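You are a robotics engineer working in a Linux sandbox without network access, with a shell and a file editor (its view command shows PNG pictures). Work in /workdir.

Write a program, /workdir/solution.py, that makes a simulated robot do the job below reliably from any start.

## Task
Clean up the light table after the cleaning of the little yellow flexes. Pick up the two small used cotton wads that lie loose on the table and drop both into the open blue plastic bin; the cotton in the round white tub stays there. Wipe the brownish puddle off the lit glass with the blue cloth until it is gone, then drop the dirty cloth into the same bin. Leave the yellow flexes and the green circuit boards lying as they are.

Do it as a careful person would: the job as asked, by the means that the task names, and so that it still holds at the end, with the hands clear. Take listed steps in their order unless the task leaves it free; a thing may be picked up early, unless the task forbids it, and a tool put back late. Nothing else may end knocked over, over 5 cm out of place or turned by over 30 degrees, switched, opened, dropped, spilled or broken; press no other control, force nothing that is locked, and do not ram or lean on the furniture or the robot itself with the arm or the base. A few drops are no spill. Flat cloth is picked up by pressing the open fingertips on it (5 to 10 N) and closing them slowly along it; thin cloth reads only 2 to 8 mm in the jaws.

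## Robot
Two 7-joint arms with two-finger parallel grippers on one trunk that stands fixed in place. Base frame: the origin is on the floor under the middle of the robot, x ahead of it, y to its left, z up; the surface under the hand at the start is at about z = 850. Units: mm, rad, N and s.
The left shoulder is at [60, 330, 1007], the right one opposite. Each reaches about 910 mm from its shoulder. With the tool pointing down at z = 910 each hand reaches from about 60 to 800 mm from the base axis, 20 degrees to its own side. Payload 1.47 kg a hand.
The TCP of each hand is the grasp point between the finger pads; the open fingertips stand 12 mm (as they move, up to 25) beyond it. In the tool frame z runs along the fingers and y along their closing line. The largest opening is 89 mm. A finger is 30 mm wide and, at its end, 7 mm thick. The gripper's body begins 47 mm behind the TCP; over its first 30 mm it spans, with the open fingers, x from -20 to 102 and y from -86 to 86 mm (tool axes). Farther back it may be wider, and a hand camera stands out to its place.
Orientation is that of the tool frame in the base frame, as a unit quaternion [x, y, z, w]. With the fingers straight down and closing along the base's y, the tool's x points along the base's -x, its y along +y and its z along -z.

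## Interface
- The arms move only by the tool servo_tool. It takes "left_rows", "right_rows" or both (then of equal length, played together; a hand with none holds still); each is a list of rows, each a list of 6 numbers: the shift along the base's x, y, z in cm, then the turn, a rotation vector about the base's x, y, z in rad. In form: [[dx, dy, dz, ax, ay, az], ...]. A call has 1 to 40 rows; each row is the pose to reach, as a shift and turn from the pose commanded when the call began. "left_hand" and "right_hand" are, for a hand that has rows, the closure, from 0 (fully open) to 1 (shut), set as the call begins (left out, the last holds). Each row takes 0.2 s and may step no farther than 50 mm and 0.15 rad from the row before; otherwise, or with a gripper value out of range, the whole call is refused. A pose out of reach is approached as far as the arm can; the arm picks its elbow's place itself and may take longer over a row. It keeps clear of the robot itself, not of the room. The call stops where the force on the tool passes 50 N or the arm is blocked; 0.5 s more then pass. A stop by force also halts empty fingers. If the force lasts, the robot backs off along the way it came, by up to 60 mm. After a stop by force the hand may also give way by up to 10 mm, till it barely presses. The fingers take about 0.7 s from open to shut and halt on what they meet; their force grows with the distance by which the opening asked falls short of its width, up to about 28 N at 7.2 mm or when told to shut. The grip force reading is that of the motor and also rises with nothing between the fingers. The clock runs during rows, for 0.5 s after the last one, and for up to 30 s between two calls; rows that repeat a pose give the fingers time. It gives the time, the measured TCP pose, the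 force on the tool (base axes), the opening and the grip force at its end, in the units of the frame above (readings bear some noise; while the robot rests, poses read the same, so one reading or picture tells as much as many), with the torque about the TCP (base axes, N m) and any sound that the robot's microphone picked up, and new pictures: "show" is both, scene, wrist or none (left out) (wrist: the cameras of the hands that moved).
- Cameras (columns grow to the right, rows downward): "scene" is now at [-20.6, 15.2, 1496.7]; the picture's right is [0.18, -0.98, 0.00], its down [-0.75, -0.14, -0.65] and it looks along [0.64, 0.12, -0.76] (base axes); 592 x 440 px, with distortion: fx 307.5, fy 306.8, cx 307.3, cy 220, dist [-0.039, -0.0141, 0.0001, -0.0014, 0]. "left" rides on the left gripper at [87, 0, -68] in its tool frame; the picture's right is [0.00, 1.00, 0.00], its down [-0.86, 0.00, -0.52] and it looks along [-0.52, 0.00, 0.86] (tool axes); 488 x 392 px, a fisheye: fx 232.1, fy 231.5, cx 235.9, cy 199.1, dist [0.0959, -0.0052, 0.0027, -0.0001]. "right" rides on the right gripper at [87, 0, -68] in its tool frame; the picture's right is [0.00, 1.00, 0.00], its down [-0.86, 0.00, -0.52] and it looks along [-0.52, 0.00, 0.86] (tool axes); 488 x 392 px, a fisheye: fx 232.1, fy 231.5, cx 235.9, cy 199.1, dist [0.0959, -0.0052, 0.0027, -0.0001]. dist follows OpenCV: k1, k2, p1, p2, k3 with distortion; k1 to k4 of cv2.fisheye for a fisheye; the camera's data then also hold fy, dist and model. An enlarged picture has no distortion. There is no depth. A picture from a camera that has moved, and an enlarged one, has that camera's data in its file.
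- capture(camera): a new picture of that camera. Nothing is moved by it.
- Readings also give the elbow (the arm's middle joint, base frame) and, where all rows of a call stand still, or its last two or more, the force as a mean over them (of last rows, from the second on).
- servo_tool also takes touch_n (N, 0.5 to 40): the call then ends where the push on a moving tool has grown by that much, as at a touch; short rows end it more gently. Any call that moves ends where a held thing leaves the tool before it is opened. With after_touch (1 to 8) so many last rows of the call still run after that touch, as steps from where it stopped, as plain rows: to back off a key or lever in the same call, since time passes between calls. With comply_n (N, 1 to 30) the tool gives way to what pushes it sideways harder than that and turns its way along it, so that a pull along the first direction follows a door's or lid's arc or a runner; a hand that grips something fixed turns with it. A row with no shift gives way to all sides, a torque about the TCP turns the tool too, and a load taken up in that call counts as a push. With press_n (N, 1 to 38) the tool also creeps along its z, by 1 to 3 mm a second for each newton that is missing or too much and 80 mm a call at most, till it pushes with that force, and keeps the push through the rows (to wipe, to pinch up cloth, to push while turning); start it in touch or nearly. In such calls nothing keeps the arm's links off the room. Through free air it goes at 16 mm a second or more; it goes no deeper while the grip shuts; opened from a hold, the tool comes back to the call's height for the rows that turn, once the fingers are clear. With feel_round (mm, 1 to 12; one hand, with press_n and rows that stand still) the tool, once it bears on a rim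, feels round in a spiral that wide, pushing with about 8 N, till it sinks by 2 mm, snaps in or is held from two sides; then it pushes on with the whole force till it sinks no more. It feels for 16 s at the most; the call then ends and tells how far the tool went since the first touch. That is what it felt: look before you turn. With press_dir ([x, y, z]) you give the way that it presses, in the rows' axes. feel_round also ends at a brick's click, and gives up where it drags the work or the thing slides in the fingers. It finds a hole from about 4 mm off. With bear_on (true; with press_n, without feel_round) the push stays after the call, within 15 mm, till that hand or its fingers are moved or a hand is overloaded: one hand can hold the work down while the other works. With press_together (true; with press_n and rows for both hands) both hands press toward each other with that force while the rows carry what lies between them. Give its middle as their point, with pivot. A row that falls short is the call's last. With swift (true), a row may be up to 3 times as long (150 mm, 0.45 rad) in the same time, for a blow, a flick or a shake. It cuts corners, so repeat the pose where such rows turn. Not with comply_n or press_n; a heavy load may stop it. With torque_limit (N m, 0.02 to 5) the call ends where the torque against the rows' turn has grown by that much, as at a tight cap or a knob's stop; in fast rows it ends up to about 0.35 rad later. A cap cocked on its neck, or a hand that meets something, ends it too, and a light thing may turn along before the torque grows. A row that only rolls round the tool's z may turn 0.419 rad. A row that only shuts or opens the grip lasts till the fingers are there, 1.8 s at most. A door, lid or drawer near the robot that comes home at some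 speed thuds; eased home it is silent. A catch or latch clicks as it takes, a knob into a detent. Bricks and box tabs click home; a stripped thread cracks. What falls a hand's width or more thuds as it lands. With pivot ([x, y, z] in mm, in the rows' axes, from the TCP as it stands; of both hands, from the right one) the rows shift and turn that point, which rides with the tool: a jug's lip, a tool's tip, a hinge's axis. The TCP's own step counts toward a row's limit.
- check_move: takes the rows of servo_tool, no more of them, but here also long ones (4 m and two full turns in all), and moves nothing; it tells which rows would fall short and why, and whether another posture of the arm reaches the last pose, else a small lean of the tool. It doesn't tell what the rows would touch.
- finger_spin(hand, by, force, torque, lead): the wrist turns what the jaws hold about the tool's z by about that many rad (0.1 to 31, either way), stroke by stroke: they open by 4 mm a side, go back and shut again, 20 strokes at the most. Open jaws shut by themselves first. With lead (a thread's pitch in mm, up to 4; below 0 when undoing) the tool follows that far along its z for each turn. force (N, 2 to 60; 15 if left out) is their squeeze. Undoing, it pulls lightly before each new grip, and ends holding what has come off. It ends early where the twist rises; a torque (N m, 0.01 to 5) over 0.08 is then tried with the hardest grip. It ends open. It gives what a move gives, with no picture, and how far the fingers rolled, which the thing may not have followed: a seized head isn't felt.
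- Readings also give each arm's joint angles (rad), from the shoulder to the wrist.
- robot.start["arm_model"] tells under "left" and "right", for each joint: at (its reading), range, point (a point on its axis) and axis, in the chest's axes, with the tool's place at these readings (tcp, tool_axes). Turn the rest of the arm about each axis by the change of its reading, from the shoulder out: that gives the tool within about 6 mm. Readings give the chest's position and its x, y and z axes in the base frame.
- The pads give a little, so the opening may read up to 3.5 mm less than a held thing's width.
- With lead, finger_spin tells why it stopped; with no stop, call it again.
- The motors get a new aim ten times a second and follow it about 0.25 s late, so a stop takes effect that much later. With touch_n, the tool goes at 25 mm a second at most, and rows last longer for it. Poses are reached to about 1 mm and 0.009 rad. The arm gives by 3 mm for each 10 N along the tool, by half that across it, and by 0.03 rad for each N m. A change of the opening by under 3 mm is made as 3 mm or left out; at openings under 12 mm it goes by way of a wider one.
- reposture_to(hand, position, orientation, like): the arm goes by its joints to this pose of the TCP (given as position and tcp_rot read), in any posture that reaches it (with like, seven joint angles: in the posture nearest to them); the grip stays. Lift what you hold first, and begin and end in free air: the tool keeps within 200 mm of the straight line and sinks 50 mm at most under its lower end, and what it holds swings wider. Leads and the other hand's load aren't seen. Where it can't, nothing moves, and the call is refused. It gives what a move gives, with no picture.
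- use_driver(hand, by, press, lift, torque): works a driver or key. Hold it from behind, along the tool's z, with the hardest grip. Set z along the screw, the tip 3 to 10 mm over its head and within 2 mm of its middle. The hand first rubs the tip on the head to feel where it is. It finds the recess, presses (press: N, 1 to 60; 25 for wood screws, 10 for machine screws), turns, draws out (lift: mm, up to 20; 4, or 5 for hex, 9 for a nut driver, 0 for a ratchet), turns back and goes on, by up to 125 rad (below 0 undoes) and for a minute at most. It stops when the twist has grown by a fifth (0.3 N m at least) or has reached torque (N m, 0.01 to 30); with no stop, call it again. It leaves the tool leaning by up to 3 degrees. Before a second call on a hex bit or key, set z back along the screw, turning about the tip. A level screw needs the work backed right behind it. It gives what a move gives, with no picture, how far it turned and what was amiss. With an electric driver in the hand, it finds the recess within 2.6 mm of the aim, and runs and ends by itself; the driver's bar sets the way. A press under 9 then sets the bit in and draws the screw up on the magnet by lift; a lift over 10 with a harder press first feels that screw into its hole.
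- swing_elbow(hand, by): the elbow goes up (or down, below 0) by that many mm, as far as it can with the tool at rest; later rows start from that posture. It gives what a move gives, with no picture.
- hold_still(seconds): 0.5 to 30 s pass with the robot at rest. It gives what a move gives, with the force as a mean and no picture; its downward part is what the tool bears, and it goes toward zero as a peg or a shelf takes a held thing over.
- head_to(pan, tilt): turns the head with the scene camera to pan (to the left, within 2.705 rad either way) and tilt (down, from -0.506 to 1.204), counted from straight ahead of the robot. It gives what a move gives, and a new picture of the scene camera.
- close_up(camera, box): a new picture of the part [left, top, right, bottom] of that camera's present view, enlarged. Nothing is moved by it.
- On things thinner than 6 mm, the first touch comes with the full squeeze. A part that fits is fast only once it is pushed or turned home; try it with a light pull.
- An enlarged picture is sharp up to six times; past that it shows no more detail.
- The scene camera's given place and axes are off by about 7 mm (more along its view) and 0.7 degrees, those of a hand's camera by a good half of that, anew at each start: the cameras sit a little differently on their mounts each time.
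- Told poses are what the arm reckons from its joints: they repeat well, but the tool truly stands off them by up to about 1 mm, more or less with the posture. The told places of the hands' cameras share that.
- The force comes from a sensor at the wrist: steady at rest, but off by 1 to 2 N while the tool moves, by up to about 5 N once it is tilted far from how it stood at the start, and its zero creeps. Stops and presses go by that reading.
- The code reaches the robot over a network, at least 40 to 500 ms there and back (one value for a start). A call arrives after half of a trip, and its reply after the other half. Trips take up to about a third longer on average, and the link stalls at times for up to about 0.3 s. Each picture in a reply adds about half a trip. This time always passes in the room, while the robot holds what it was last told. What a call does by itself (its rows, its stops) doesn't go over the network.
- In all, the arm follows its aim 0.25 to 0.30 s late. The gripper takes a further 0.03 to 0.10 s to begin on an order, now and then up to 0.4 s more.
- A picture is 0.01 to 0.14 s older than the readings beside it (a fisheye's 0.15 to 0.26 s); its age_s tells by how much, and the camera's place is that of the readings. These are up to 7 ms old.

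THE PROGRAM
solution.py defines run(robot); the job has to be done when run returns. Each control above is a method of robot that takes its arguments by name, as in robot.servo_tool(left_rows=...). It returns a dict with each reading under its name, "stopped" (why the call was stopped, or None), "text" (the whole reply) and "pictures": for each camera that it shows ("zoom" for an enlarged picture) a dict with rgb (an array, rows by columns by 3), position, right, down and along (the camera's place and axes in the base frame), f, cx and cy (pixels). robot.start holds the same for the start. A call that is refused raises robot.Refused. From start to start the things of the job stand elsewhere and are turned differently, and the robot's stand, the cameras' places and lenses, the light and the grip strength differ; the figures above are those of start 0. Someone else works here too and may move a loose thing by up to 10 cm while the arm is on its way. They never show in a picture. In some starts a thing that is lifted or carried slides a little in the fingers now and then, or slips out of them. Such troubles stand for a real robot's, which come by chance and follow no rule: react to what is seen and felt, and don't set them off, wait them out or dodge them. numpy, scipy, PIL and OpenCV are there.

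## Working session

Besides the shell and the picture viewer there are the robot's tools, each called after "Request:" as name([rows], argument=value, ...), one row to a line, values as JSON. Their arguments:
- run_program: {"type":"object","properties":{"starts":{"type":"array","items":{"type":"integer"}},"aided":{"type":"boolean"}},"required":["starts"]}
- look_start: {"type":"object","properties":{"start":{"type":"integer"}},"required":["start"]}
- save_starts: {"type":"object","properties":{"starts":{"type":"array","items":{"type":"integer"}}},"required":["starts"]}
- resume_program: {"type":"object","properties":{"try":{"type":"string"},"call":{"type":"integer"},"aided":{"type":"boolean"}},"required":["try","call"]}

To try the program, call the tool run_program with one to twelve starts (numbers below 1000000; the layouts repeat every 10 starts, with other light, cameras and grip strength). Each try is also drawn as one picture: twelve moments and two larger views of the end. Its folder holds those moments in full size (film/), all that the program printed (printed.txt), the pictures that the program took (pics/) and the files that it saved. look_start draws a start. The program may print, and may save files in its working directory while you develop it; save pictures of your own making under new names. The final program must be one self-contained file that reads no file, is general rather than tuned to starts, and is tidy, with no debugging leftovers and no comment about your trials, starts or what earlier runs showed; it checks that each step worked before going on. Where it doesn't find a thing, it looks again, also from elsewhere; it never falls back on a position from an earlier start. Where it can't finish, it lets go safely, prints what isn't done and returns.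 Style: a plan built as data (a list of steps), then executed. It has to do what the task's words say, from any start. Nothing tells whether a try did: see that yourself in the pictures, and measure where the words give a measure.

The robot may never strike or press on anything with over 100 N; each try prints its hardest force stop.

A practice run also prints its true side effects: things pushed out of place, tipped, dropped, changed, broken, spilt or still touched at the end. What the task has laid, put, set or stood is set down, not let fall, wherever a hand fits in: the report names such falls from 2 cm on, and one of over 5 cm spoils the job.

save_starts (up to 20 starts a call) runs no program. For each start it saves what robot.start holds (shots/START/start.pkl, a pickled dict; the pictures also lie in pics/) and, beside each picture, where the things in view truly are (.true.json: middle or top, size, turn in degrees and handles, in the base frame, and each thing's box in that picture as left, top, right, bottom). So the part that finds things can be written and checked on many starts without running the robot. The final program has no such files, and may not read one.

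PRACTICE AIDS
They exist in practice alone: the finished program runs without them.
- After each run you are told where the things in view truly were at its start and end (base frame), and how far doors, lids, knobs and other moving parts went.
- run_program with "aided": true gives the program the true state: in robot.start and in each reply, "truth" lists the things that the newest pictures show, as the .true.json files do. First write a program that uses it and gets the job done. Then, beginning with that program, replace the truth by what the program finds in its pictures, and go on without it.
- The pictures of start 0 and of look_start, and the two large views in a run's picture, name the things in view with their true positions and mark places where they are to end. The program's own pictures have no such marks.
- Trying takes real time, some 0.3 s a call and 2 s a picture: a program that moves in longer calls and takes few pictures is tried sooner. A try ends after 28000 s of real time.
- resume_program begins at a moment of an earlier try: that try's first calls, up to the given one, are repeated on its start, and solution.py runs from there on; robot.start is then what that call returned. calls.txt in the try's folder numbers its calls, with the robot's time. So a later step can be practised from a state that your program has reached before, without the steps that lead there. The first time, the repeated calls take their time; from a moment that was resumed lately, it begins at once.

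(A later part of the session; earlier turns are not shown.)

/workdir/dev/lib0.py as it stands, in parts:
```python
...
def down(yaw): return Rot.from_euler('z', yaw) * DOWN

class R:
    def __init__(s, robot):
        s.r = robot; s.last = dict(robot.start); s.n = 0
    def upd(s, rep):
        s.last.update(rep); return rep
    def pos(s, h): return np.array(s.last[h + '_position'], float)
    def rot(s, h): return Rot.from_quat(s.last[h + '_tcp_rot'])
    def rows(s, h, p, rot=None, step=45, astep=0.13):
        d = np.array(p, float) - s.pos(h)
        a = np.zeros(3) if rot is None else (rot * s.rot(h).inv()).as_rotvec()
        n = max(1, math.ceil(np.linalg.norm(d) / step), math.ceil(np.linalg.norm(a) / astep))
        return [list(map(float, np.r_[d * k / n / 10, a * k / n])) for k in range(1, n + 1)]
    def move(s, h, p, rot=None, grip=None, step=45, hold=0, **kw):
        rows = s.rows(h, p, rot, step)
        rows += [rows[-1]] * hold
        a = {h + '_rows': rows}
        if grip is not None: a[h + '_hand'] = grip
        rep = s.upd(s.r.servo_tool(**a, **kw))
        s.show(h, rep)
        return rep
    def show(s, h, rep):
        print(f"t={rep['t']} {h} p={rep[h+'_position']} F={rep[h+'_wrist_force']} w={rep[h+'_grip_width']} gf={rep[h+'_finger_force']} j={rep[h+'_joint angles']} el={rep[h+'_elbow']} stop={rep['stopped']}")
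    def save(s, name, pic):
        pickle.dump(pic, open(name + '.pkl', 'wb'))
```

Request:
run_program(starts=[0], aided=true)

```text
start 0: the program ran to its end; ended at 18 s after 19 calls; force stops 0; side effects: none; picture: runs/003_start0/film.png
truly, at the start (base frame, mm): used cotton wad middle [530.0, -161.0, 853.0]; parts bin middle [330.0, 149.0, 912.0], turned 97.0 degrees; cotton wad middle [608.0, 160.0, 854.0]; microfibre cloth middle [343.0, -202.0, 851.0], its own corners [[266.0, -128.0, 851.0], [270.0, -275.0, 851.0], [417.0, -275.0, 851.0], [413.0, -128.0, 851.0]], 100% lying open; driver flex middle [597.0, 203.0, 850.0], turned -28.0 degrees; middle of the flex middle [608.0, 197.0, 850.0], turned to 0.0 degrees (shut 0.0, open 80.0); curled end of the flex middle [620.0, 191.0, 852.0], turned to 1.3 degrees (shut 0.0, open 80.0); driver flex middle [541.0, -349.0, 854.0], turned -94.0 degrees
truly, at the end (base frame, mm): used cotton wad middle [530.0, -161.0, 853.0]; parts bin middle [330.0, 149.0, 912.0], turned 97.0 degrees; cotton wad middle [608.0, 160.0, 854.0]; microfibre cloth middle [343.0, -202.0, 851.0], its own corners [[266.0, -128.0, 851.0], [270.0, -275.0, 851.0], [417.0, -275.0, 851.0], [413.0, -128.0, 851.0]], 100% lying open; long circuit board middle [669.0, -144.0, 851.0], turned -91.0 degrees; curled end of the flex middle [620.0, 191.0, 852.0], turned to 1.3 degrees (shut 0.0, open 80.0); middle of the flex middle [608.0, 197.0, 850.0], turned to 0.0 degrees (shut 0.0, open 80.0); driver flex middle [597.0, 203.0, 850.0], turned -28.0 degrees; tweezer leg middle [709.0, -192.0, 854.0], turned to -0.0 degrees (shut 0.0, open 4.0); tweezers middle [715.0, -200.0, 855.0], turned -90.0 degrees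; foam swab middle [792.0, -173.0, 852.0], turned -86.0 degrees; driver flex middle [499.0, 564.0, 850.0], turned -18.0 degrees; middle of the flex middle [512.0, 560.0, 850.0], turned to 0.0 degrees (shut 0.0, open 80.0); curled end of the flex middle [525.0, 556.0, 852.0], turned to 1.3 degrees (shut 0.0, open 80.0); solvent dish middle [750.0, -355.0, 970.0], slid to -0.0 (shut 0.0, open 6.0); driver flex middle [571.0, -347.0, 854.0], turned -87.0 degrees
truly, parts that move: middle of the flex turns from 0 (shut) to 80 (open) degrees: 0 at the start, 0 to 0 on the way, 0 at the end; curled end of the flex turns from 0 (shut) to 80 (open) degrees: 1.3 at the start, 1.3 to 1.3 on the way, 1.3 at the end; middle of the flex turns from 0 (shut) to 80 (open) degrees: 0 at the start, 0 to 0 on the way, 0 at the end; curled end of the flex turns from 0 (shut) to 80 (open) degrees: 1.3 at the start, 1.3 to 1.3 on the way, 1.3 at the end; curled end of the flex turns from 0 (shut) to 80 (open) degrees: 1.3 at the start, 1.3 to 1.3 on the way, 1.3 at the end; middle of the flex turns from 0 (shut) to 80 (open) degrees: 0 at the start, 0 to 0 on the way, 0 at the end; curled end of the flex turns from 0 (shut) to 80 (open) degrees: 1.3 at the start, 1.3 to 1.3 on the way, 1.3 at the end; middle of the flex turns from 0 (shut) to 80 (open) degrees: 0 at the start, 0 to 0 on the way, 0 at the end
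]), 'f': 901.9, 'cx': 317.1, 'cy': 207.1, 'age_s': 0.09} (444, 592, 3)
t=8.5 right p=[560.3, -160.6, 1100.6] F=[0.0, -0.1, 0.3] w=88.9 gf=0.1 j=[2.503, -0.454, -1.836, 1.4, -0.442, 1.616, -2.52] el=[202.9, -373.0, 1263.9] stop=None
t: 8.5
left_position: [330.3, 480.2, 1199.8]
left_tcp_rot: [0.0, 1.0, 0.001, 0.002]
left_wrist_force: [-0.1, 0.4, -0.1]
left_ft_torque: [-0.07, -0.01, 0.01]
left_grip_width: 88.9
left_finger_force: 0.1
left_joint angles: [1.114, -0.937, -0.677, 1.731, -0.639, 2.121, -2.843]
left_elbow: [-4.1, 535.0, 1212.9]
right_position: [560.3, -160.6, 1100.6]
right_tcp_rot: [0.001, 1.0, -0.004, -0.001]
right_wrist_force: [0.0, -0.1, 0.3]
right_ft_torque: [0.02, -0.04, 0.0]
right_grip_width: 88.9
right_finger_force: 0.1
right_joint angles: [2.503, -0.454, -1.836, 1.4, -0.442, 1.616, -2.52]
right_elbow: [202.9, -373.0, 1263.9]
right joints allow a turn about the tool's z of: [5.76, -0.873]
chest position: [0.1, 0.1, 1007.3]
chest axes: [[1.0, 0.0002, -0.0001], [-0.0002, 1.0, 0.0001], [0.0001, -0.0001, 1.0]]
head pan, tilt: [-0.002, 0.85]
t=10.2 right p=[528.8, -160.2, 949.7] F=[-0.3, 0.1, 0.0] w=88.9 gf=0.1 j=[2.267, -0.407, -1.77, 1.944, -0.443, 1.147, -2.47] el=[179.9, -392.9, 1272.1] stop=None
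t=11.8 right p=[530.6, -160.8, 890.0] F=[-0.3, -0.1, 0.1] w=44.1 gf=0.1 j=[2.37, -0.49, -1.901, 2.016, -0.546, 1.028, -2.407] el=[203.9, -401.1, 1257.0] stop=None
t=13.7 right p=[529.9, -160.8, 1099.8] F=[-0.6, 0.9, 0.5] w=44.1 gf=0.0 j=[2.281, -0.337, -1.691, 1.553, -0.335, 1.546, -2.552] el=[166.8, -374.1, 1281.0] stop=None
t=15.4 right p=[565.2, -18.7, 1099.5] F=[0.0, -0.2, -0.2] w=44.1 gf=0.2 j=[3.06, -0.89, -1.616, 0.948, -0.965, 1.915, -2.185] el=[292.9, -297.3, 1188.8] stop=None
t=16.3 right p=[566.0, -16.9, 1098.5] F=[-0.1, 0.0, 0.1] w=44.1 gf=0.0 j=[3.063, -0.913, -1.581, 0.944, -1.002, 1.925, -2.176] el=[296.1, -295.9, 1185.9] stop=None
t=17.4 right p=[564.9, -15.6, 1097.9] F=[0.2, 0.2, -0.2] w=44.1 gf=0.2 j=[3.063, -0.913, -1.581, 0.948, -1.0, 1.925, -2.164] el=[296.1, -295.9, 1185.9] stop=None
0.5 every row is in reach
-0.5 every row is in reach
1.5 right hand would fall short: row 1 (row 1: joint 7 at its end (1 is at the shoulder); short by 50.0 mm and 0.367 rad; another posture of the arm reaches the last pose)
-1.5 every row is in reach
3.0 right hand would fall short: row 1 (row 1: joint 1, 7 at its end (1 is at the shoulder); short by 128.0 mm and 1.92 rad; another posture of the arm reaches the last pose)
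-3.0 every row is in reach
```

```bash
cd /workdir; ls runs/003_start0 runs/003_start0/*/; cat runs/003_start0/calls.txt; head -c 6000 runs/003_start0/printed.txt | tail -c 4200
```

```text
runs/003_start0:
calls.txt
film
film.png
head.pkl
pics
printed.txt
r1.pkl
r2.pkl
r2z.pkl
r3.pkl
r4.pkl
r5.pkl
r5z.pkl
solution.py
zoom.pkl

runs/003_start0/film/:
00_0s.png
01_0s.png
02_6s.png
03_6s.png
04_10s.png
05_10s.png
06_12s.png
07_12s.png
08_16s.png
09_16s.png
10_18s.png
11_18s.png

runs/003_start0/pics/:
000_left.json
000_left.png
000_right.json
000_right.png
000_scene.json
000_scene.png
003_scene.json
003_scene.png
004_zoom.json
004_zoom.png
005_right.json
005_right.png
006_right.json
006_right.png
006_scene.json
006_scene.png
007_zoom.json
007_zoom.png
008_right.json
008_right.png
008_scene.json
008_scene.png
010_right.json
010_right.png
011_right.json
011_right.png
011_scene.json
011_scene.png
012_zoom.json
012_zoom.png
1 2.3 s servo_tool
2 4.5 s servo_tool
3 5.7 s head_to
4 5.8 s close_up
5 8.5 s servo_tool
6 10.2 s servo_tool
7 10.4 s close_up
8 11.8 s servo_tool
9 13.7 s servo_tool
10 15.4 s servo_tool
11 16.3 s servo_tool
12 16.5 s close_up
13 17.4 s servo_tool
14 17.5 s check_move
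15 17.6 s check_move
16 17.6 s check_move
17 17.7 s check_move
18 17.8 s check_move
19 17.9 s check_move
.3 left p=[330.1, 480.7, 1199.6] F=[0.4, 0.0, 0.1] w=88.9 gf=0.0 j=[1.115, -0.941, -0.679, 1.73, -0.637, 2.121, -2.843] el=[-4.1, 535.0, 1212.9] stop=None
t=4.5 right p=[330.2, -479.9, 1199.6] F=[0.0, 0.7, -0.2] w=88.9 gf=0.0 j=[1.098, -0.927, -0.682, 1.731, -0.625, 2.112, -2.855] el=[-6.3, -532.0, 1216.0] stop=None
t: 5.7
left_position: [330.4, 480.2, 1199.8]
left_tcp_rot: [0.0, 1.0, 0.0, 0.002]
left_wrist_force: [0.1, 0.2, -0.1]
left_ft_torque: [-0.04, 0.02, 0.01]
left_grip_width: 88.9
left_finger_force: 0.0
left_joint angles: [1.115, -0.937, -0.679, 1.73, -0.637, 2.122, -2.843]
left_elbow: [-4.1, 535.0, 1212.9]
right_position: [330.1, -480.1, 1199.6]
right_tcp_rot: [0.0, 1.0, 0.0, 0.0]
right_wrist_force: [0.1, -0.1, 0.2]
right_ft_torque: [0.02, 0.01, 0.0]
right_grip_width: 88.9
right_finger_force: 0.1
right_joint angles: [1.096, -0.925, -0.681, 1.731, -0.627, 2.112, -2.855]
right_elbow: [-6.0, -531.0, 1215.9]
chest position: [0.0, 0.1, 1007.3]
chest axes: [[1.0, 0.0, 0.0], [0.0, 1.0, 0.0], [0.0, 0.0, 1.0]]
head pan, tilt: [-0.002, 0.85]
dict_keys(['stopped', 'text', 't', 'left_position', 'left_tcp_rot', 'left_wrist_force', 'left_ft_torque', 'left_grip_width', 'left_finger_force', 'left_joint angles', 'left_elbow', 'right_position', 'right_tcp_rot', 'right_wrist_force', 'right_ft_torque', 'right_grip_width', 'right_finger_force', 'right_joint angles', 'right_elbow', 'chest position', 'chest axes', 'head pan, tilt', 'truth', 'pictures'])
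2.93 times; it has an f, cx and cy of its own
{'position': array([-1.8400e+01, -1.0000e-01,  1.4978e+03]), 'right': array([-0.0014, -1.    ,  0.    ]), 'down': array([-0.751 ,  0.001 , -0.6603]), 'along': array([ 0.6603, -0.0009, -0.751 ]), 'f': 901.9, 'cx': 317.1, 'cy': 207.1, 'age_s': 0.09} (444, 592, 3)
t=8.5 right p=[560.3, -160.6, 1100.6] F=[0.0, -0.1, 0.3] w=88.9 gf=0.1 j=[2.503, -0.454, -1.836, 1.4, -0.442, 1.616, -2.52] el=[202.9, -373.0, 1263.9] stop=None
t: 8.5
left_position: [330.3, 480.2, 1199.8]
left_tcp_rot: [0.0, 1.0, 0.001, 0.002]
left_wrist_force: [-0.1, 0.4, -0.1]
left_ft_torque: [-0.07, -0.01, 0.01]
left_grip_width: 88.9
left_finger_force: 0.1
left_joint angles: [1.114, -0.937, -0.677, 1.731, -0.639, 2.121, -2.843]
left_elbow: [-4.1, 535.0, 1212.9]
right_position: [560.3, -160.6, 1100.6]
right_tcp_rot: [0.001, 1.0, -0.004, -0.001]
right_wrist_force: [0.0, -0.1, 0.3]
right_ft_torque: [0.02, -0.04, 0.0]
right_grip_width: 88.9
right_finger_force: 0.1
right_joint angles: [2.503, -0.454, -1.836, 1.4, -0.442, 1.616, -2.52]
right_elbow: [202.9, -373.0, 1263.9]
right joints allow a turn about the tool's z of: [5.76, -0.873]
chest position: [0.1, 0.1, 1007.3]
chest axes: [[1.0, 0.0002, -0.0001], [-0.0002, 1.0, 0.0001], [0.0001, -0.0001, 1.0]]
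head pan, tilt: [-0.002, 0.85]
t=10.2 right p=[528.8, -160.2, 949.7] F=[-0.3, 0.1, 0.0] w=88.9 gf=0.1 j=[2.267, -0.407, -1.77, 1.944, -0.443, 1.147, -2.47] el=[179.9, -392.9, 1272.1] stop=None
t=11.8 right p=[530.6, -160.8, 890.0] F=[-0.3, -0.1, 0.1] w=44.1 gf=0.1 j=[2.37, -0.49, -1.901, 2.016, -0.546, 1.028, -2.407] el=[203.9, -401.1, 1257.0] stop=None
t=13.7 right p=[529.9, -160.8, 1099.8] F=[-0.6, 0.9, 0.5] w=44.1 gf=0.0 j=[2.281, -0.337, -1.691, 1.553, -0.335, 1.546, -2.552] el=[166.8, -374.1, 1281.0] stop=None
t=15.4 right p=[565.2, -18.7, 1099.5] F=[0.0, -0.2, -0.2] w=44.1 gf=0.2 j=[3.06, -0.89, -1.616, 0.948, -0.965, 1.915, -2.185] el=[292.9, -297.3, 1188.8] stop=None
t=16.3 right p=[566.0, -16.9, 1098.5] F=[-0.1, 0.0, 0.1] w=44.1 gf=0.0 j=[3.063, -0.913, -1.581, 0.944, -1.002, 1.925, -2.176] el=[296.1, -295.9, 1185.9] stop=None
t=17.4 right p=[564.9, -15.6, 1097.9] F=[0.2, 0.2, -0.2] w=44.1 gf=0.2 j=[3.063, -0.913, -1.581, 0.948, -1.0, 1.925, -2.164] el=[296.1, -295.9, 1185.9] stop=None
0.5 every row is in reach
-0.5 every row is in reach
1.5 right hand would fall short: row 1 (row 1: joint 7 at its end (1 is at the shoulder); short by 50.0 mm and 0.367 rad; another posture of the arm reaches the last pose)
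-1.5 every row is in reach
3.0 right hand would fall short: row 1 (row 1: joint 1, 7 at its end (1 is at the shoulder); short by 128.0 mm and 1.92 rad; another posture of the arm reaches the last pose)
-3.0 every row is in reach
```

View /workdir/runs/003_start0/film.png

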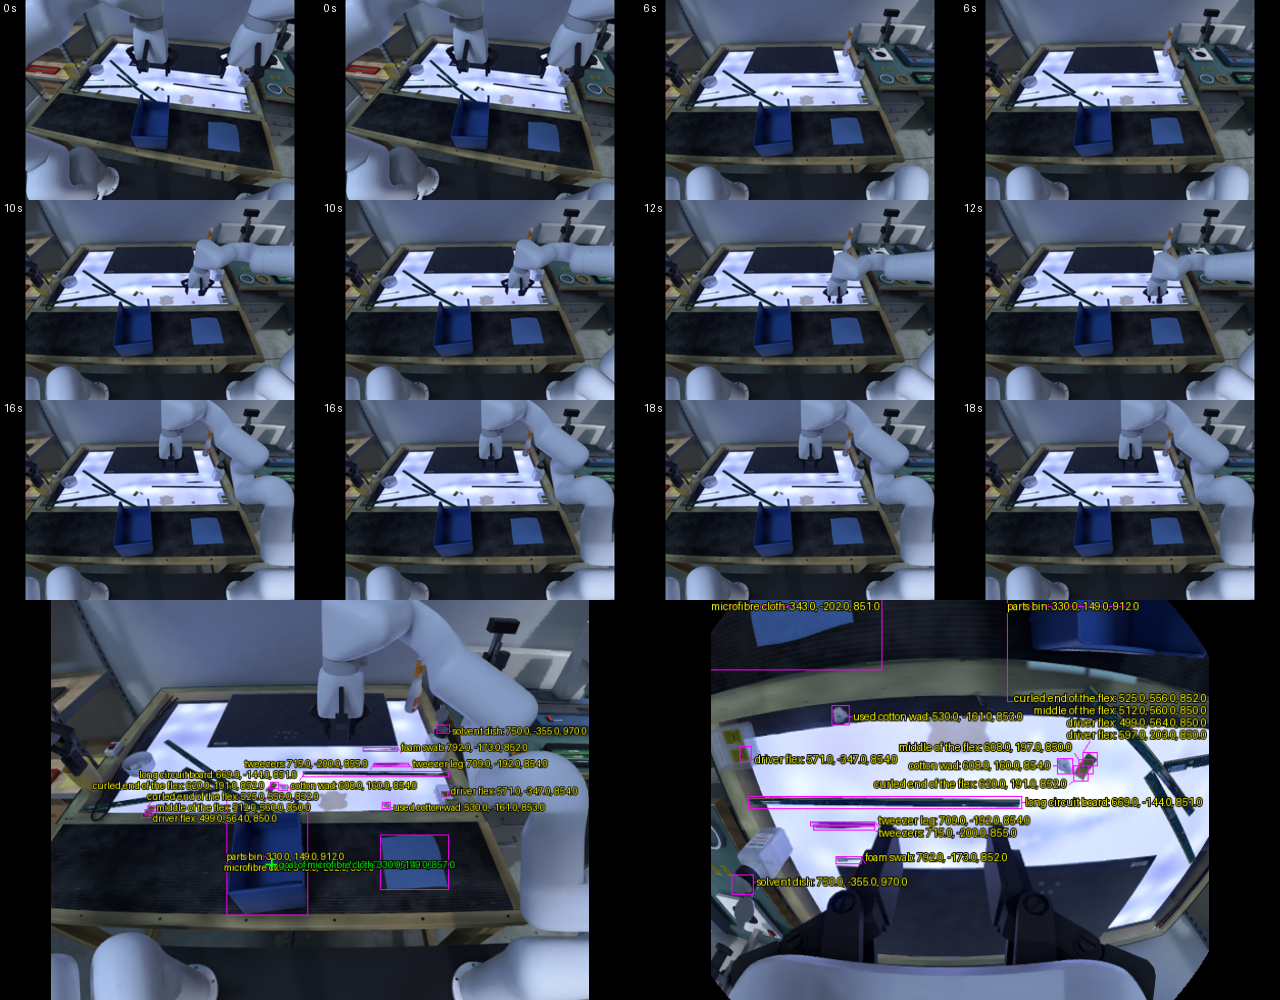

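```bash
cd /workdir; cat > dev/mont.py <<'E'
import sys, cv2, numpy as np
out=sys.argv[1]; cols=int(sys.argv[2]); H=int(sys.argv[3]); ims=[]
for f in sys.argv[4:]:
    im=cv2.imread(f); s=H/im.shape[0]
    im=cv2.resize(im,None,fx=s,fy=s,interpolation=cv2.INTER_AREA if s<1 else cv2.INTER_CUBIC)
    cv2.putText(im,'/'.join(f.split('/')[-3::2])[-30:],(3,14),0,0.45,(0,0,255),1); ims.append(im)
W=max(i.shape[1] for i in ims); H=max(i.shape[0] for i in ims)
rows=(len(ims)+cols-1)//cols; M=np.zeros((rows*H,cols*W,3),np.uint8)
for k,i in enumerate(ims): M[k//cols*H:k//cols*H+i.shape[0],k%cols*W:k%cols*W+i.shape[1]]=i
cv2.imwrite(out,M)
E
P=runs/003_start0/pics; python3 dev/mont.py view/a.png 3 400 $P/003_scene.png $P/004_zoom.png $P/005_right.png $P/006_right.png $P/007_zoom.png $P/008_right.png
```

```text
(no output)
```

View /workdir/view/a.png

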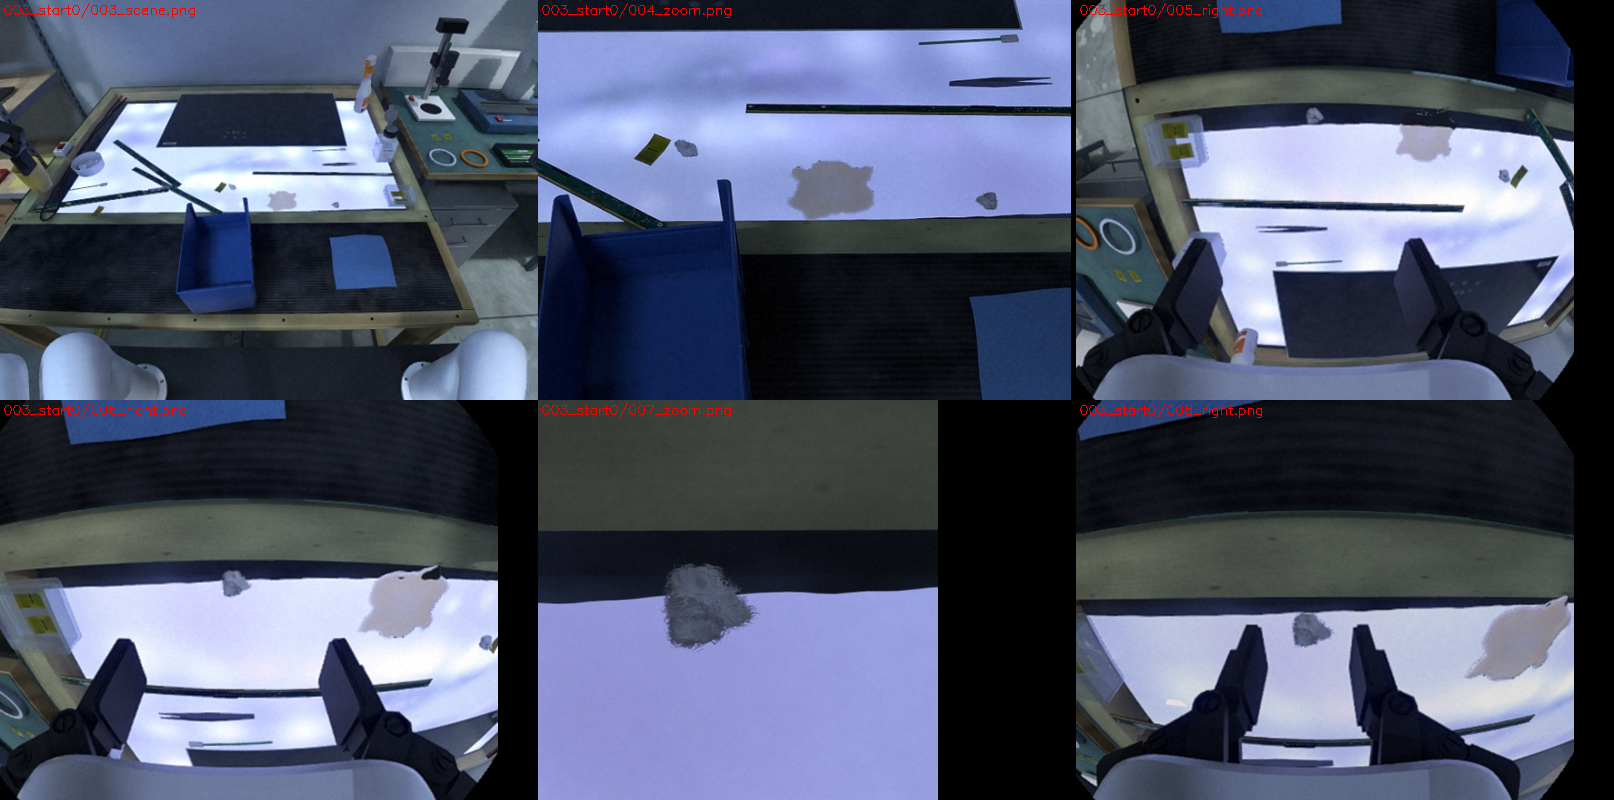

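```bash
cd /workdir; cat dev/lib0.py > solution.py; cat >> solution.py <<'E'

def flip(r, h, p):
    j = list(r.last[h + '_joint angles'])
    like = [j[0] - math.pi, -j[1], j[2] + math.pi] + j[3:]
    rep = r.upd(r.r.reposture_to(hand=h, position=p, orientation=[0, 1, 0, 0], like=like)); r.show(h, rep); print(rep['text'][:200])

def run(robot):
    r = R(robot)
    r.move('left', [330, 480, 1200], down(0))
    r.move('right', [330, -480, 1200], down(0))
    flip(r, 'right', [330, -480, 1200])
    flip(r, 'left', [330, 480, 1200])
    r.move('right', [590, -200, 1050], down(0))
    for g in (0, 0.25, 0.5, 0.62, 0.75, 1.0):
        r.move('right', [590, -200, 885], down(0), grip=g, hold=3)
        rep = r.move('right', [590, -200, 850], down(0), step=2, touch_n=2)
        rep = r.upd(robot.hold_still(seconds=0.5)); r.show('right', rep)
        r.move('right', [590, -200, 885], down(0))
    r.move('right', [530, -161, 900], down(0), grip=0.5, hold=2)
    r.move('right', [530, -161, 850], down(0), step=2, touch_n=2)
    rep = r.upd(robot.servo_tool(right_rows=[[0,0,0,0,0,0]]*5, right_hand=1.0, press_n=2, show='wrist')); r.show('right', rep); print(rep['text'])
    rep = r.move('right', [530, -161, 920], down(0), show='wrist')
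    print(rep['truth'])
    rep = robot.close_up(camera='right', box=[180, 140, 300, 260])
    r.move('right', [530, -161, 1050], down(0))
    rep = r.move('right', [330, 149, 1050], down(0), show='both')
    rep = r.move('right', [330, 149, 1000], down(0), show='both')
    rep = r.move('right', [330, 149, 1000], down(0), grip=0.5, hold=3, show='both')
    rep = r.move('right', [330, 149, 1100], down(0), show='both')
    rep = r.move('right', [608, 160, 1100], down(0), show='both')
    rep = r.move('right', [330, -480, 1200], down(0))
    rep = r.move('left', [530, -161, 1100], down(0))
    rep = r.move('left', [343, -250, 1100], down(0))
    rep = r.move('left', [330, 480, 1200], down(0))
E
```

```text
(no output)
```

Request:
run_program(starts=[0], aided=true)

```text
start 0: the program ran to its end; ended at 86 s after 44 calls; force stops 0; side effects: none; picture: runs/004_start0/film.png
truly, at the start (base frame, mm): used cotton wad middle [530.0, -161.0, 853.0]; parts bin middle [330.0, 149.0, 912.0], turned 97.0 degrees; cotton wad middle [608.0, 160.0, 854.0]; microfibre cloth middle [343.0, -202.0, 851.0], its own corners [[266.0, -128.0, 851.0], [270.0, -275.0, 851.0], [417.0, -275.0, 851.0], [413.0, -128.0, 851.0]], 100% lying open; driver flex middle [597.0, 203.0, 850.0], turned -28.0 degrees; middle of the flex middle [608.0, 197.0, 850.0], turned to 0.0 degrees (shut 0.0, open 80.0); curled end of the flex middle [620.0, 191.0, 852.0], turned to 1.3 degrees (shut 0.0, open 80.0); driver flex middle [541.0, -349.0, 854.0], turned -94.0 degrees
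truly, at the end (base frame, mm): used cotton wad middle [320.0, 178.0, 857.0]; parts bin middle [330.0, 149.0, 912.0], turned 97.0 degrees; cotton wad middle [608.0, 160.0, 854.0]; microfibre cloth middle [343.0, -202.0, 851.0], its own corners [[266.0, -128.0, 851.0], [270.0, -275.0, 851.0], [417.0, -275.0, 851.0], [413.0, -128.0, 851.0]], 100% lying open; driver flex middle [499.0, 564.0, 850.0], turned -18.0 degrees; middle of the flex middle [512.0, 560.0, 850.0], turned to 0.0 degrees (shut 0.0, open 80.0); curled end of the flex middle [525.0, 556.0, 852.0], turned to 1.3 degrees (shut 0.0, open 80.0); curled end of the flex middle [539.0, -375.0, 856.0], turned to 1.3 degrees (shut 0.0, open 80.0); middle of the flex middle [540.0, -362.0, 854.0], turned to 0.0 degrees (shut 0.0, open 80.0); clear flex box middle [555.0, -360.0, 864.0], turned -90.0 degrees; notched circuit board middle [564.0, 572.0, 851.0], turned -79.0 degrees; curled end of the flex middle [573.0, -373.0, 856.0], turned to 1.3 degrees (shut 0.0, open 80.0); middle of the flex middle [572.0, -360.0, 854.0], turned to 0.0 degrees (shut 0.0, open 80.0); driver flex middle [571.0, -347.0, 854.0], turned -87.0 degrees
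truly, parts that move: middle of the flex turns from 0 (shut) to 80 (open) degrees: 0 at the start, 0 to 0 on the way, 0 at the end; curled end of the flex turns from 0 (shut) to 80 (open) degrees: 1.3 at the start, 1.3 to 1.3 on the way, 1.3 at the end; middle of the flex turns from 0 (shut) to 80 (open) degrees: 0 at the start, 0 to 0 on the way, 0 at the end; curled end of the flex turns from 0 (shut) to 80 (open) degrees: 1.3 at the start, 1.3 to 1.3 on the way, 1.3 at the end; curled end of the flex turns from 0 (shut) to 80 (open) degrees: 1.3 at the start, 1.3 to 1.3 on the way, 1.3 at the end; middle of the flex turns from 0 (shut) to 80 (open) degrees: 0 at the start, 0 to 0 on the way, 0 at the end; curled end of the flex turns from 0 (shut) to 80 (open) degrees: 1.3 at the start, 1.3 to 1.3 on the way, 1.3 at the end; middle of the flex turns from 0 (shut) to 80 (open) degrees: 0 at the start, 0 to 0 on the way, 0 at the end
0, 854.0], 'now': 0.0, 'shut_open': [0.0, 80.0]}, {'name': 'middle of the flex', 'centre': [572.0, -360.0, 854.0], 'moves': 'turns', 'axis': [1.0, 0.05, 0.0], 'pivot': [572.0, -353.0, 854.0], 'now': 0.0, 'shut_open': [0.0, 80.0]}, {'name': 'curled end of the flex', 'centre': [539.0, -375.0, 856.0], 'moves': 'turns', 'axis': [1.0, -0.07, 0.0], 'pivot': [540.0, -368.0, 854.0], 'now': 1.3, 'shut_open': [0.0, 80.0]}, {'name': 'curled end of the flex', 'centre': [573.0, -373.0, 856.0], 'moves': 'turns', 'axis': [1.0, 0.05, 0.0], 'pivot': [572.0, -366.0, 854.0], 'now': 1.3, 'shut_open': [0.0, 80.0]}, {'name': 'foam swab', 'centre': [792.0, -173.0, 852.0], 'size': [125.0, 12.0, 5.0], 'yaw': -86.0, 'tilt': 0, 'foot_top_z': [849.0, 855.0]}, {'name': 'solvent dispenser', 'centre': [750.0, -355.0, 914.0], 'size': [60.0, 60.0, 128.0], 'yaw': -90.0, 'tilt':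 0, 'foot_top_z': [850.0, 978.0]}]
t=63.1 right p=[530.4, -161.1, 1049.6] F=[-0.5, 0.3, -0.1] w=0.8 gf=27.6 j=[-0.932, 0.489, 1.58, 1.7, -0.49, 1.461, -2.44] el=[183.9, -408.9, 1265.9] stop=None
t=65.7 right p=[329.9, 149.0, 1050.2] F=[-0.1, 0.0, 0.2] w=0.8 gf=28.3 j=[0.143, 0.517, 1.234, 1.466, -0.483, 1.497, -1.772] el=[210.8, -257.9, 1253.2] stop=None
t=66.8 right p=[330.5, 148.9, 1000.3] F=[-0.2, 0.0, 0.4] w=0.8 gf=28.1 j=[0.11, 0.532, 1.218, 1.604, -0.504, 1.367, -1.751] el=[218.0, -263.1, 1250.0] stop=None
t=68.3 right p=[330.1, 148.9, 999.8] F=[-0.2, -0.2, 0.0] w=44.1 gf=0.1 j=[0.115, 0.529, 1.215, 1.606, -0.51, 1.367, -1.747] el=[216.9, -261.9, 1251.0] stop=None
t=69.8 right p=[329.9, 149.1, 1099.7] F=[0.3, 0.4, 0.0] w=44.1 gf=0.1 j=[0.222, 0.522, 1.225, 1.29, -0.489, 1.648, -1.785] el=[206.9, -245.9, 1252.0] stop=None
t=71.6 right p=[461.2, 153.3, 1099.0] F=[0.1, -0.2, -0.1] w=44.1 gf=0.0 j=[0.67, 0.892, 0.92, 0.438, -0.728, 1.948, -2.098] el=[228.1, -143.0, 1165.9] stop=None
t=75.6 right p=[329.3, -479.0, 1200.3] F=[-0.5, 0.2, -0.1] w=44.1 gf=0.1 j=[-1.742, 1.112, 2.527, 1.691, -0.773, 2.309, -2.63] el=[48.0, -574.8, 1174.9] stop=None
t=79.5 left p=[510.4, -100.3, 1108.4] F=[-0.1, 0.4, 0.0] w=88.9 gf=0.0 j=[-2.222, -0.89, 2.325, 0.367, 0.663, 1.977, -2.51] el=[241.9, 153.8, 1163.1] stop=None
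t=81.3 left p=[383.4, -210.2, 1101.5] F=[0.3, 0.2, 0.0] w=88.9 gf=0.1 j=[-1.953, -0.895, 2.349, 0.38, 0.646, 1.948, -2.241] el=[188.9, 110.0, 1161.2] stop=None
t=85.6 left p=[330.6, 480.8, 1199.4] F=[-0.2, 0.6, -0.2] w=88.9 gf=0.1 j=[-1.716, 1.129, 2.534, 1.688, -0.792, 2.327, -2.608] el=[54.0, 578.0, 1171.0] stop=None
```

```bash
cd /workdir; grep '^t=' runs/004_start0/printed.txt | head -29 | cut -c1-175 | awk 'NR<=5 || /touch|push/ || NR%4==0 || NR>27'; grep -v '^t=' runs/004_start0/printed.txt | cut -c1-200 | grep -v -E '^(left|chest|head)' | head -30; P=runs/004_start0/pics; ls $P | grep png | tr '\n' ' '
```

```text
t=2.3 left p=[330.1, 480.7, 1199.6] F=[0.4, 0.0, 0.1] w=88.9 gf=0.0 j=[1.115, -0.941, -0.679, 1.73, -0.637, 2.121, -2.843] el=[-4.1, 535.0, 1212.9] stop=None
t=4.5 right p=[330.2, -479.9, 1199.6] F=[0.0, 0.7, -0.2] w=88.9 gf=0.0 j=[1.098, -0.927, -0.682, 1.731, -0.625, 2.112, -2.855] el=[-6.3, -532.0, 1216.0] stop=None
t=9.2 right p=[329.4, -480.1, 1200.5] F=[0.3, -0.1, 0.0] w=88.9 gf=0.0 j=[-1.986, 0.96, 2.468, 1.723, -0.658, 2.15, -2.815] el=[3.2, -541.1, 1208.9] stop=None
t=13.8 left p=[330.2, 480.0, 1200.2] F=[-0.1, 0.0, -0.2] w=88.9 gf=0.0 j=[-1.965, 0.97, 2.466, 1.717, -0.665, 2.161, -2.803] el=[6.1, 543.9, 1206.0] stop=None
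t=17.3 right p=[590.5, -202.1, 1050.0] F=[0.0, 0.4, -0.2] w=88.9 gf=0.1 j=[-0.754, 0.609, 1.396, 1.484, -0.6, 1.539, -2.512] el=[223.0, -412.1, 1242.1] stop=None
t=24.5 right p=[590.6, -199.8, 862.4] F=[-0.5, 0.0, 0.1] w=88.9 gf=0.1 j=[-0.74, 0.777, 1.213, 1.824, -0.806, 1.14, -2.388] el=[254.1, -440.9, 1203.2] stop=None
t=30.4 right p=[589.6, -199.1, 869.7] F=[0.0, -0.1, 0.4] w=66.7 gf=0.1 j=[-0.744, 0.761, 1.22, 1.822, -0.789, 1.15, -2.395] el=[252.0, -438.9, 1207.0] stop=None
t=36.0 right p=[590.2, -200.0, 873.8] F=[0.0, 0.3, 0.4] w=44.9 gf=0.1 j=[-0.745, 0.754, 1.223, 1.815, -0.78, 1.157, -2.402] el=[250.9, -439.0, 1208.0] stop=None
t=41.6 right p=[590.3, -200.3, 875.0] F=[-0.2, 0.1, 0.7] w=33.9 gf=0.0 j=[-0.744, 0.752, 1.222, 1.812, -0.773, 1.159, -2.407] el=[250.1, -437.9, 1209.1] stop=None
t=47.0 right p=[589.9, -199.8, 875.5] F=[0.1, 0.2, 0.3] w=21.8 gf=0.0 j=[-0.744, 0.745, 1.22, 1.815, -0.773, 1.155, -2.407] el=[250.2, -436.9, 1210.2] stop=None
t=52.6 right p=[589.8, -200.6, 874.6] F=[0.0, 0.0, 0.6] w=0.0 gf=22.6 j=[-0.749, 0.745, 1.22, 1.82, -0.766, 1.147, -2.405] el=[249.0, -438.0, 1210.1] stop=None
t=53.4 right p=[590.6, -200.2, 885.0] F=[-0.2, 0.3, 0.0] w=0.0 gf=22.9 j=[-0.747, 0.731, 1.23, 1.805, -0.756, 1.171, -2.417] el=[247.0, -434.9, 1213.1] stop=None
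t: 9.2
le
t: 13.8
t: 60.6
right_position: [530.5, -160.8, 876.0]
right_tcp_rot: [0.002, 1.0, -0.001, 0.0]
right_wrist_force: [0.1, -0.2, 1.7]
right_mean force: [0.07, -0.24, 2.3]
right_ft_torque: [-0.01, 0.02, 0.0]
right_grip_width: 0.8
right_finger_force: 27.7
right_joint angles: [-0.813, 0.634, 1.321, 2.016, -0.714, 1.072, -2.295]
right_elbow: [222.9, -429.0, 1234.9]
right joints allow a turn about the tool's z of: [5.76, -0.873]
[{'name': 'used cotton wad', 'centre': [528.0, -161.0, 897.0], 'corners': [[539.0, -161.0, 897.0], [539.0, -160.0, 898.0], [517.0, -160.0, 896.0], [517.0, -161.0, 898.0]], 'top_z': 902.0}, {'name': 'p
000_left.png 000_right.png 000_scene.png 041_right.png 042_right.png 043_zoom.png 045_right.png 045_scene.png 046_right.png 046_scene.png 047_right.png 047_scene.png 048_right.png 048_scene.png 049_right.png 049_scene.png 
```

```bash
cd /workdir; P=runs/004_start0/pics; python3 dev/mont.py view/a.png 3 392 $P/041_right.png $P/042_right.png $P/043_zoom.png $P/045_right.png $P/047_right.png $P/048_right.png; grep touch runs/004_start0/printed.txt | cut -c1-90,170-260 | head -8;  grep '^t=' runs/004_start0/printed.txt | sed -n '30,33p' | cut -c1-90
```

```text
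t=54.9 right p=[529.2, -160.8, 899.3] F=[0.0, 0.2, 0.1] w=44.9 gf=0.1 j=[-0.85, 0.609, 1.3
t=58.6 right p=[530.0, -160.2, 873.8] F=[-0.5, 0.2, 0.4] w=44.9 gf=0.1 j=[-0.808, 0.635, 1
t=60.6 right p=[530.5, -160.8, 876.0] F=[0.1, -0.2, 1.7] w=0.8 gf=27.7 j=[-0.813, 0.634, 1
t=61.6 right p=[529.1, -160.6, 919.2] F=[-0.1, 0.3, 0.4] w=0.8 gf=27.9 j=[-0.878, 0.581, 1
```

View /workdir/view/a.png

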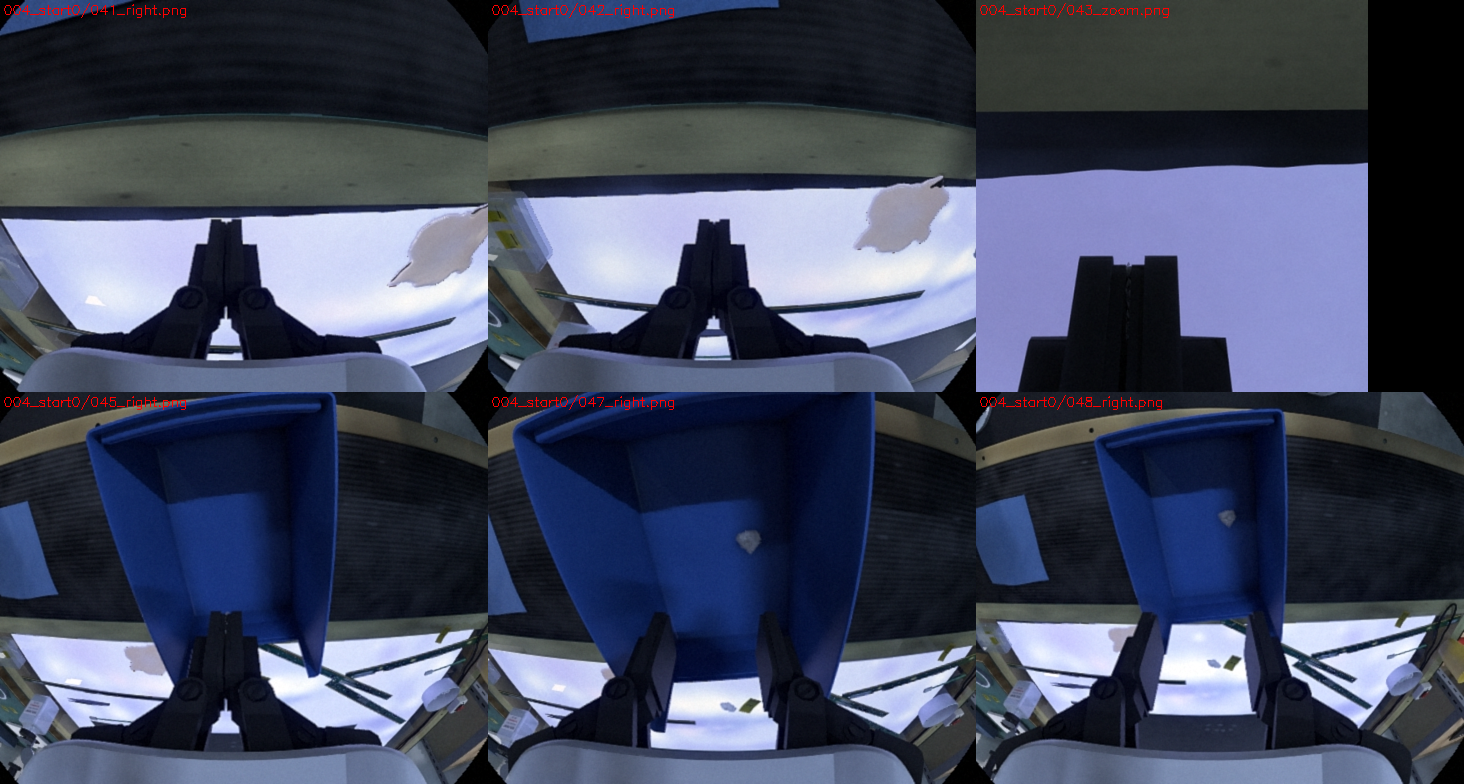

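```bash
cd /workdir; python3 - <<'E'
s=open('dev/lib0.py').read()
s=s.replace("        print(f\"t=","        log(f\"t=").replace("class R:","def log(*a):\n    with open('log.txt','a') as f: print(*a,file=f)\n\nclass R:")
s+='''
def truth(rep, name):
    return [t for t in rep.get('truth', []) if t['name'] == name]
'''
open('dev/lib0.py','w').write(s)
E
cat dev/lib0.py > solution.py; cat >> solution.py <<'E'

def run(robot):
    r = R(robot); h = 'right'
    r.move('left', [330, 480, 1200], down(0))
    robot.head_to(pan=-0.05, tilt=0.9)
    r.move(h, [343, -202, 1050], down(0), show='wrist')
    r.move(h, [343, -202, 880], down(0))
    r.move(h, [343, -202, 850], down(0), step=3, touch_n=4)
    for g in (0.0, 0.15, 0.3, 0.45, 0.6, 0.75, 0.86, 1.0):
        rep = r.upd(robot.servo_tool(right_rows=[[0,0,0,0,0,0]]*3, right_hand=g, press_n=7, show='wrist' if g in (0.45, 1.0) else 'none')); r.show(h, rep)
    rep = r.move(h, [343, -202, 1030], down(0), step=25, show='both'); log(truth(rep, 'microfibre cloth'))
    robot.close_up(camera='scene', box=[300, 100, 500, 300])
    rep = r.move(h, [555, -10, 1030], down(0), step=30, show='both'); log(truth(rep, 'microfibre cloth'))
    r.move(h, [555, -10, 900], down(0), step=20)
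    rep = r.move(h, [555, -10, 865], down(0), step=3, touch_n=4, show='both'); log(truth(rep, 'microfibre cloth'))
    robot.close_up(camera='scene', box=[220, 120, 380, 240])
    rows = [[0, -k * 1.0, 0, 0, 0, 0] for k in range(1, 7)] + [[0, -6 + k * 1.0, 0, 0, 0, 0] for k in range(1, 13)]
    rep = r.upd(robot.servo_tool(right_rows=rows, press_n=6, show='both')); r.show(h, rep); log(truth(rep, 'microfibre cloth'))
    robot.close_up(camera='scene', box=[220, 120, 380, 240])
    p = r.pos(h)
    rep = r.move(h, [p[0], p[1], 1030], down(0), step=25, show='both'); log(truth(rep, 'microfibre cloth'))
    rep = r.move(h, [400, -250, 1030], down(0), step=25, show='both'); log(truth(rep, 'microfibre cloth'))
    robot.close_up(camera='scene', box=[220, 120, 380, 240])
E
```

```text
(no output)
```

Request:
run_program(starts=[0], aided=true)

```text
start 0: the program ran to its end; ended at 46 s after 24 calls; force stops 0; side effects: cloth is still touched; picture: runs/005_start0/film.png
truly, at the start (base frame, mm): used cotton wad middle [530.0, -161.0, 853.0]; parts bin middle [330.0, 149.0, 912.0], turned 97.0 degrees; cotton wad middle [608.0, 160.0, 854.0]; microfibre cloth middle [343.0, -202.0, 851.0], its own corners [[266.0, -128.0, 851.0], [270.0, -275.0, 851.0], [417.0, -275.0, 851.0], [413.0, -128.0, 851.0]], 100% lying open; driver flex middle [597.0, 203.0, 850.0], turned -28.0 degrees; middle of the flex middle [608.0, 197.0, 850.0], turned to 0.0 degrees (shut 0.0, open 80.0); curled end of the flex middle [620.0, 191.0, 852.0], turned to 1.3 degrees (shut 0.0, open 80.0); driver flex middle [541.0, -349.0, 854.0], turned -94.0 degrees
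truly, at the end (base frame, mm): used cotton wad middle [530.0, -161.0, 853.0]; parts bin middle [330.0, 149.0, 912.0], turned 97.0 degrees; cotton wad middle [608.0, 160.0, 854.0]; microfibre cloth middle [400.0, -246.0, 993.0], its own corners [[342.0, -216.0, 971.0], [345.0, -280.0, 962.0], [475.0, -261.0, 975.0], [427.0, -223.0, 957.0]], 29% lying open; driver flex middle [541.0, -349.0, 854.0], turned -94.0 degrees; middle of the flex middle [540.0, -362.0, 854.0], turned to 0.0 degrees (shut 0.0, open 80.0); curled end of the flex middle [539.0, -375.0, 856.0], turned to 1.3 degrees (shut 0.0, open 80.0); clear flex box middle [555.0, -360.0, 864.0], turned -90.0 degrees; driver flex middle [571.0, -347.0, 854.0], turned -87.0 degrees; middle of the flex middle [572.0, -360.0, 854.0], turned to 0.0 degrees (shut 0.0, open 80.0); curled end of the flex middle [573.0, -373.0, 856.0], turned to 1.3 degrees (shut 0.0, open 80.0); long circuit board middle [669.0, -144.0, 851.0], turned -91.0 degrees; tweezer leg middle [709.0, -192.0, 854.0], turned to -0.0 degrees (shut 0.0, open 4.0); tweezers middle [715.0, -200.0, 855.0], turned -90.0 degrees; solvent dish middle [750.0, -355.0, 970.0], slid to -0.0 (shut 0.0, open 6.0); solvent dispenser middle [750.0, -355.0, 914.0], turned -90.0 degrees
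truly, parts that move: middle of the flex turns from 0 (shut) to 80 (open) degrees: 0 at the start, 0 to 0 on the way, 0 at the end; curled end of the flex turns from 0 (shut) to 80 (open) degrees: 1.3 at the start, 1.3 to 1.3 on the way, 1.3 at the end; middle of the flex turns from 0 (shut) to 80 (open) degrees: 0 at the start, 0 to 0 on the way, 0 at the end; curled end of the flex turns from 0 (shut) to 80 (open) degrees: 1.3 at the start, 1.3 to 1.3 on the way, 1.3 at the end; middle of the flex turns from 0 (shut) to 80 (open) degrees: 0 at the start, 0 to 0 on the way, 0 at the end; curled end of the flex turns from 0 (shut) to 80 (open) degrees: 1.3 at the start, 1.3 to 1.3 on the way, 1.3 at the end; middle of the flex turns from 0 (shut) to 80 (open) degrees: 0 at the start, 0 to 0 on the way, 0 at the end; curled end of the flex turns from 0 (shut) to 80 (open) degrees: 1.3 at the start, 1.3 to 1.3 on the way, 1.3 at the end
```

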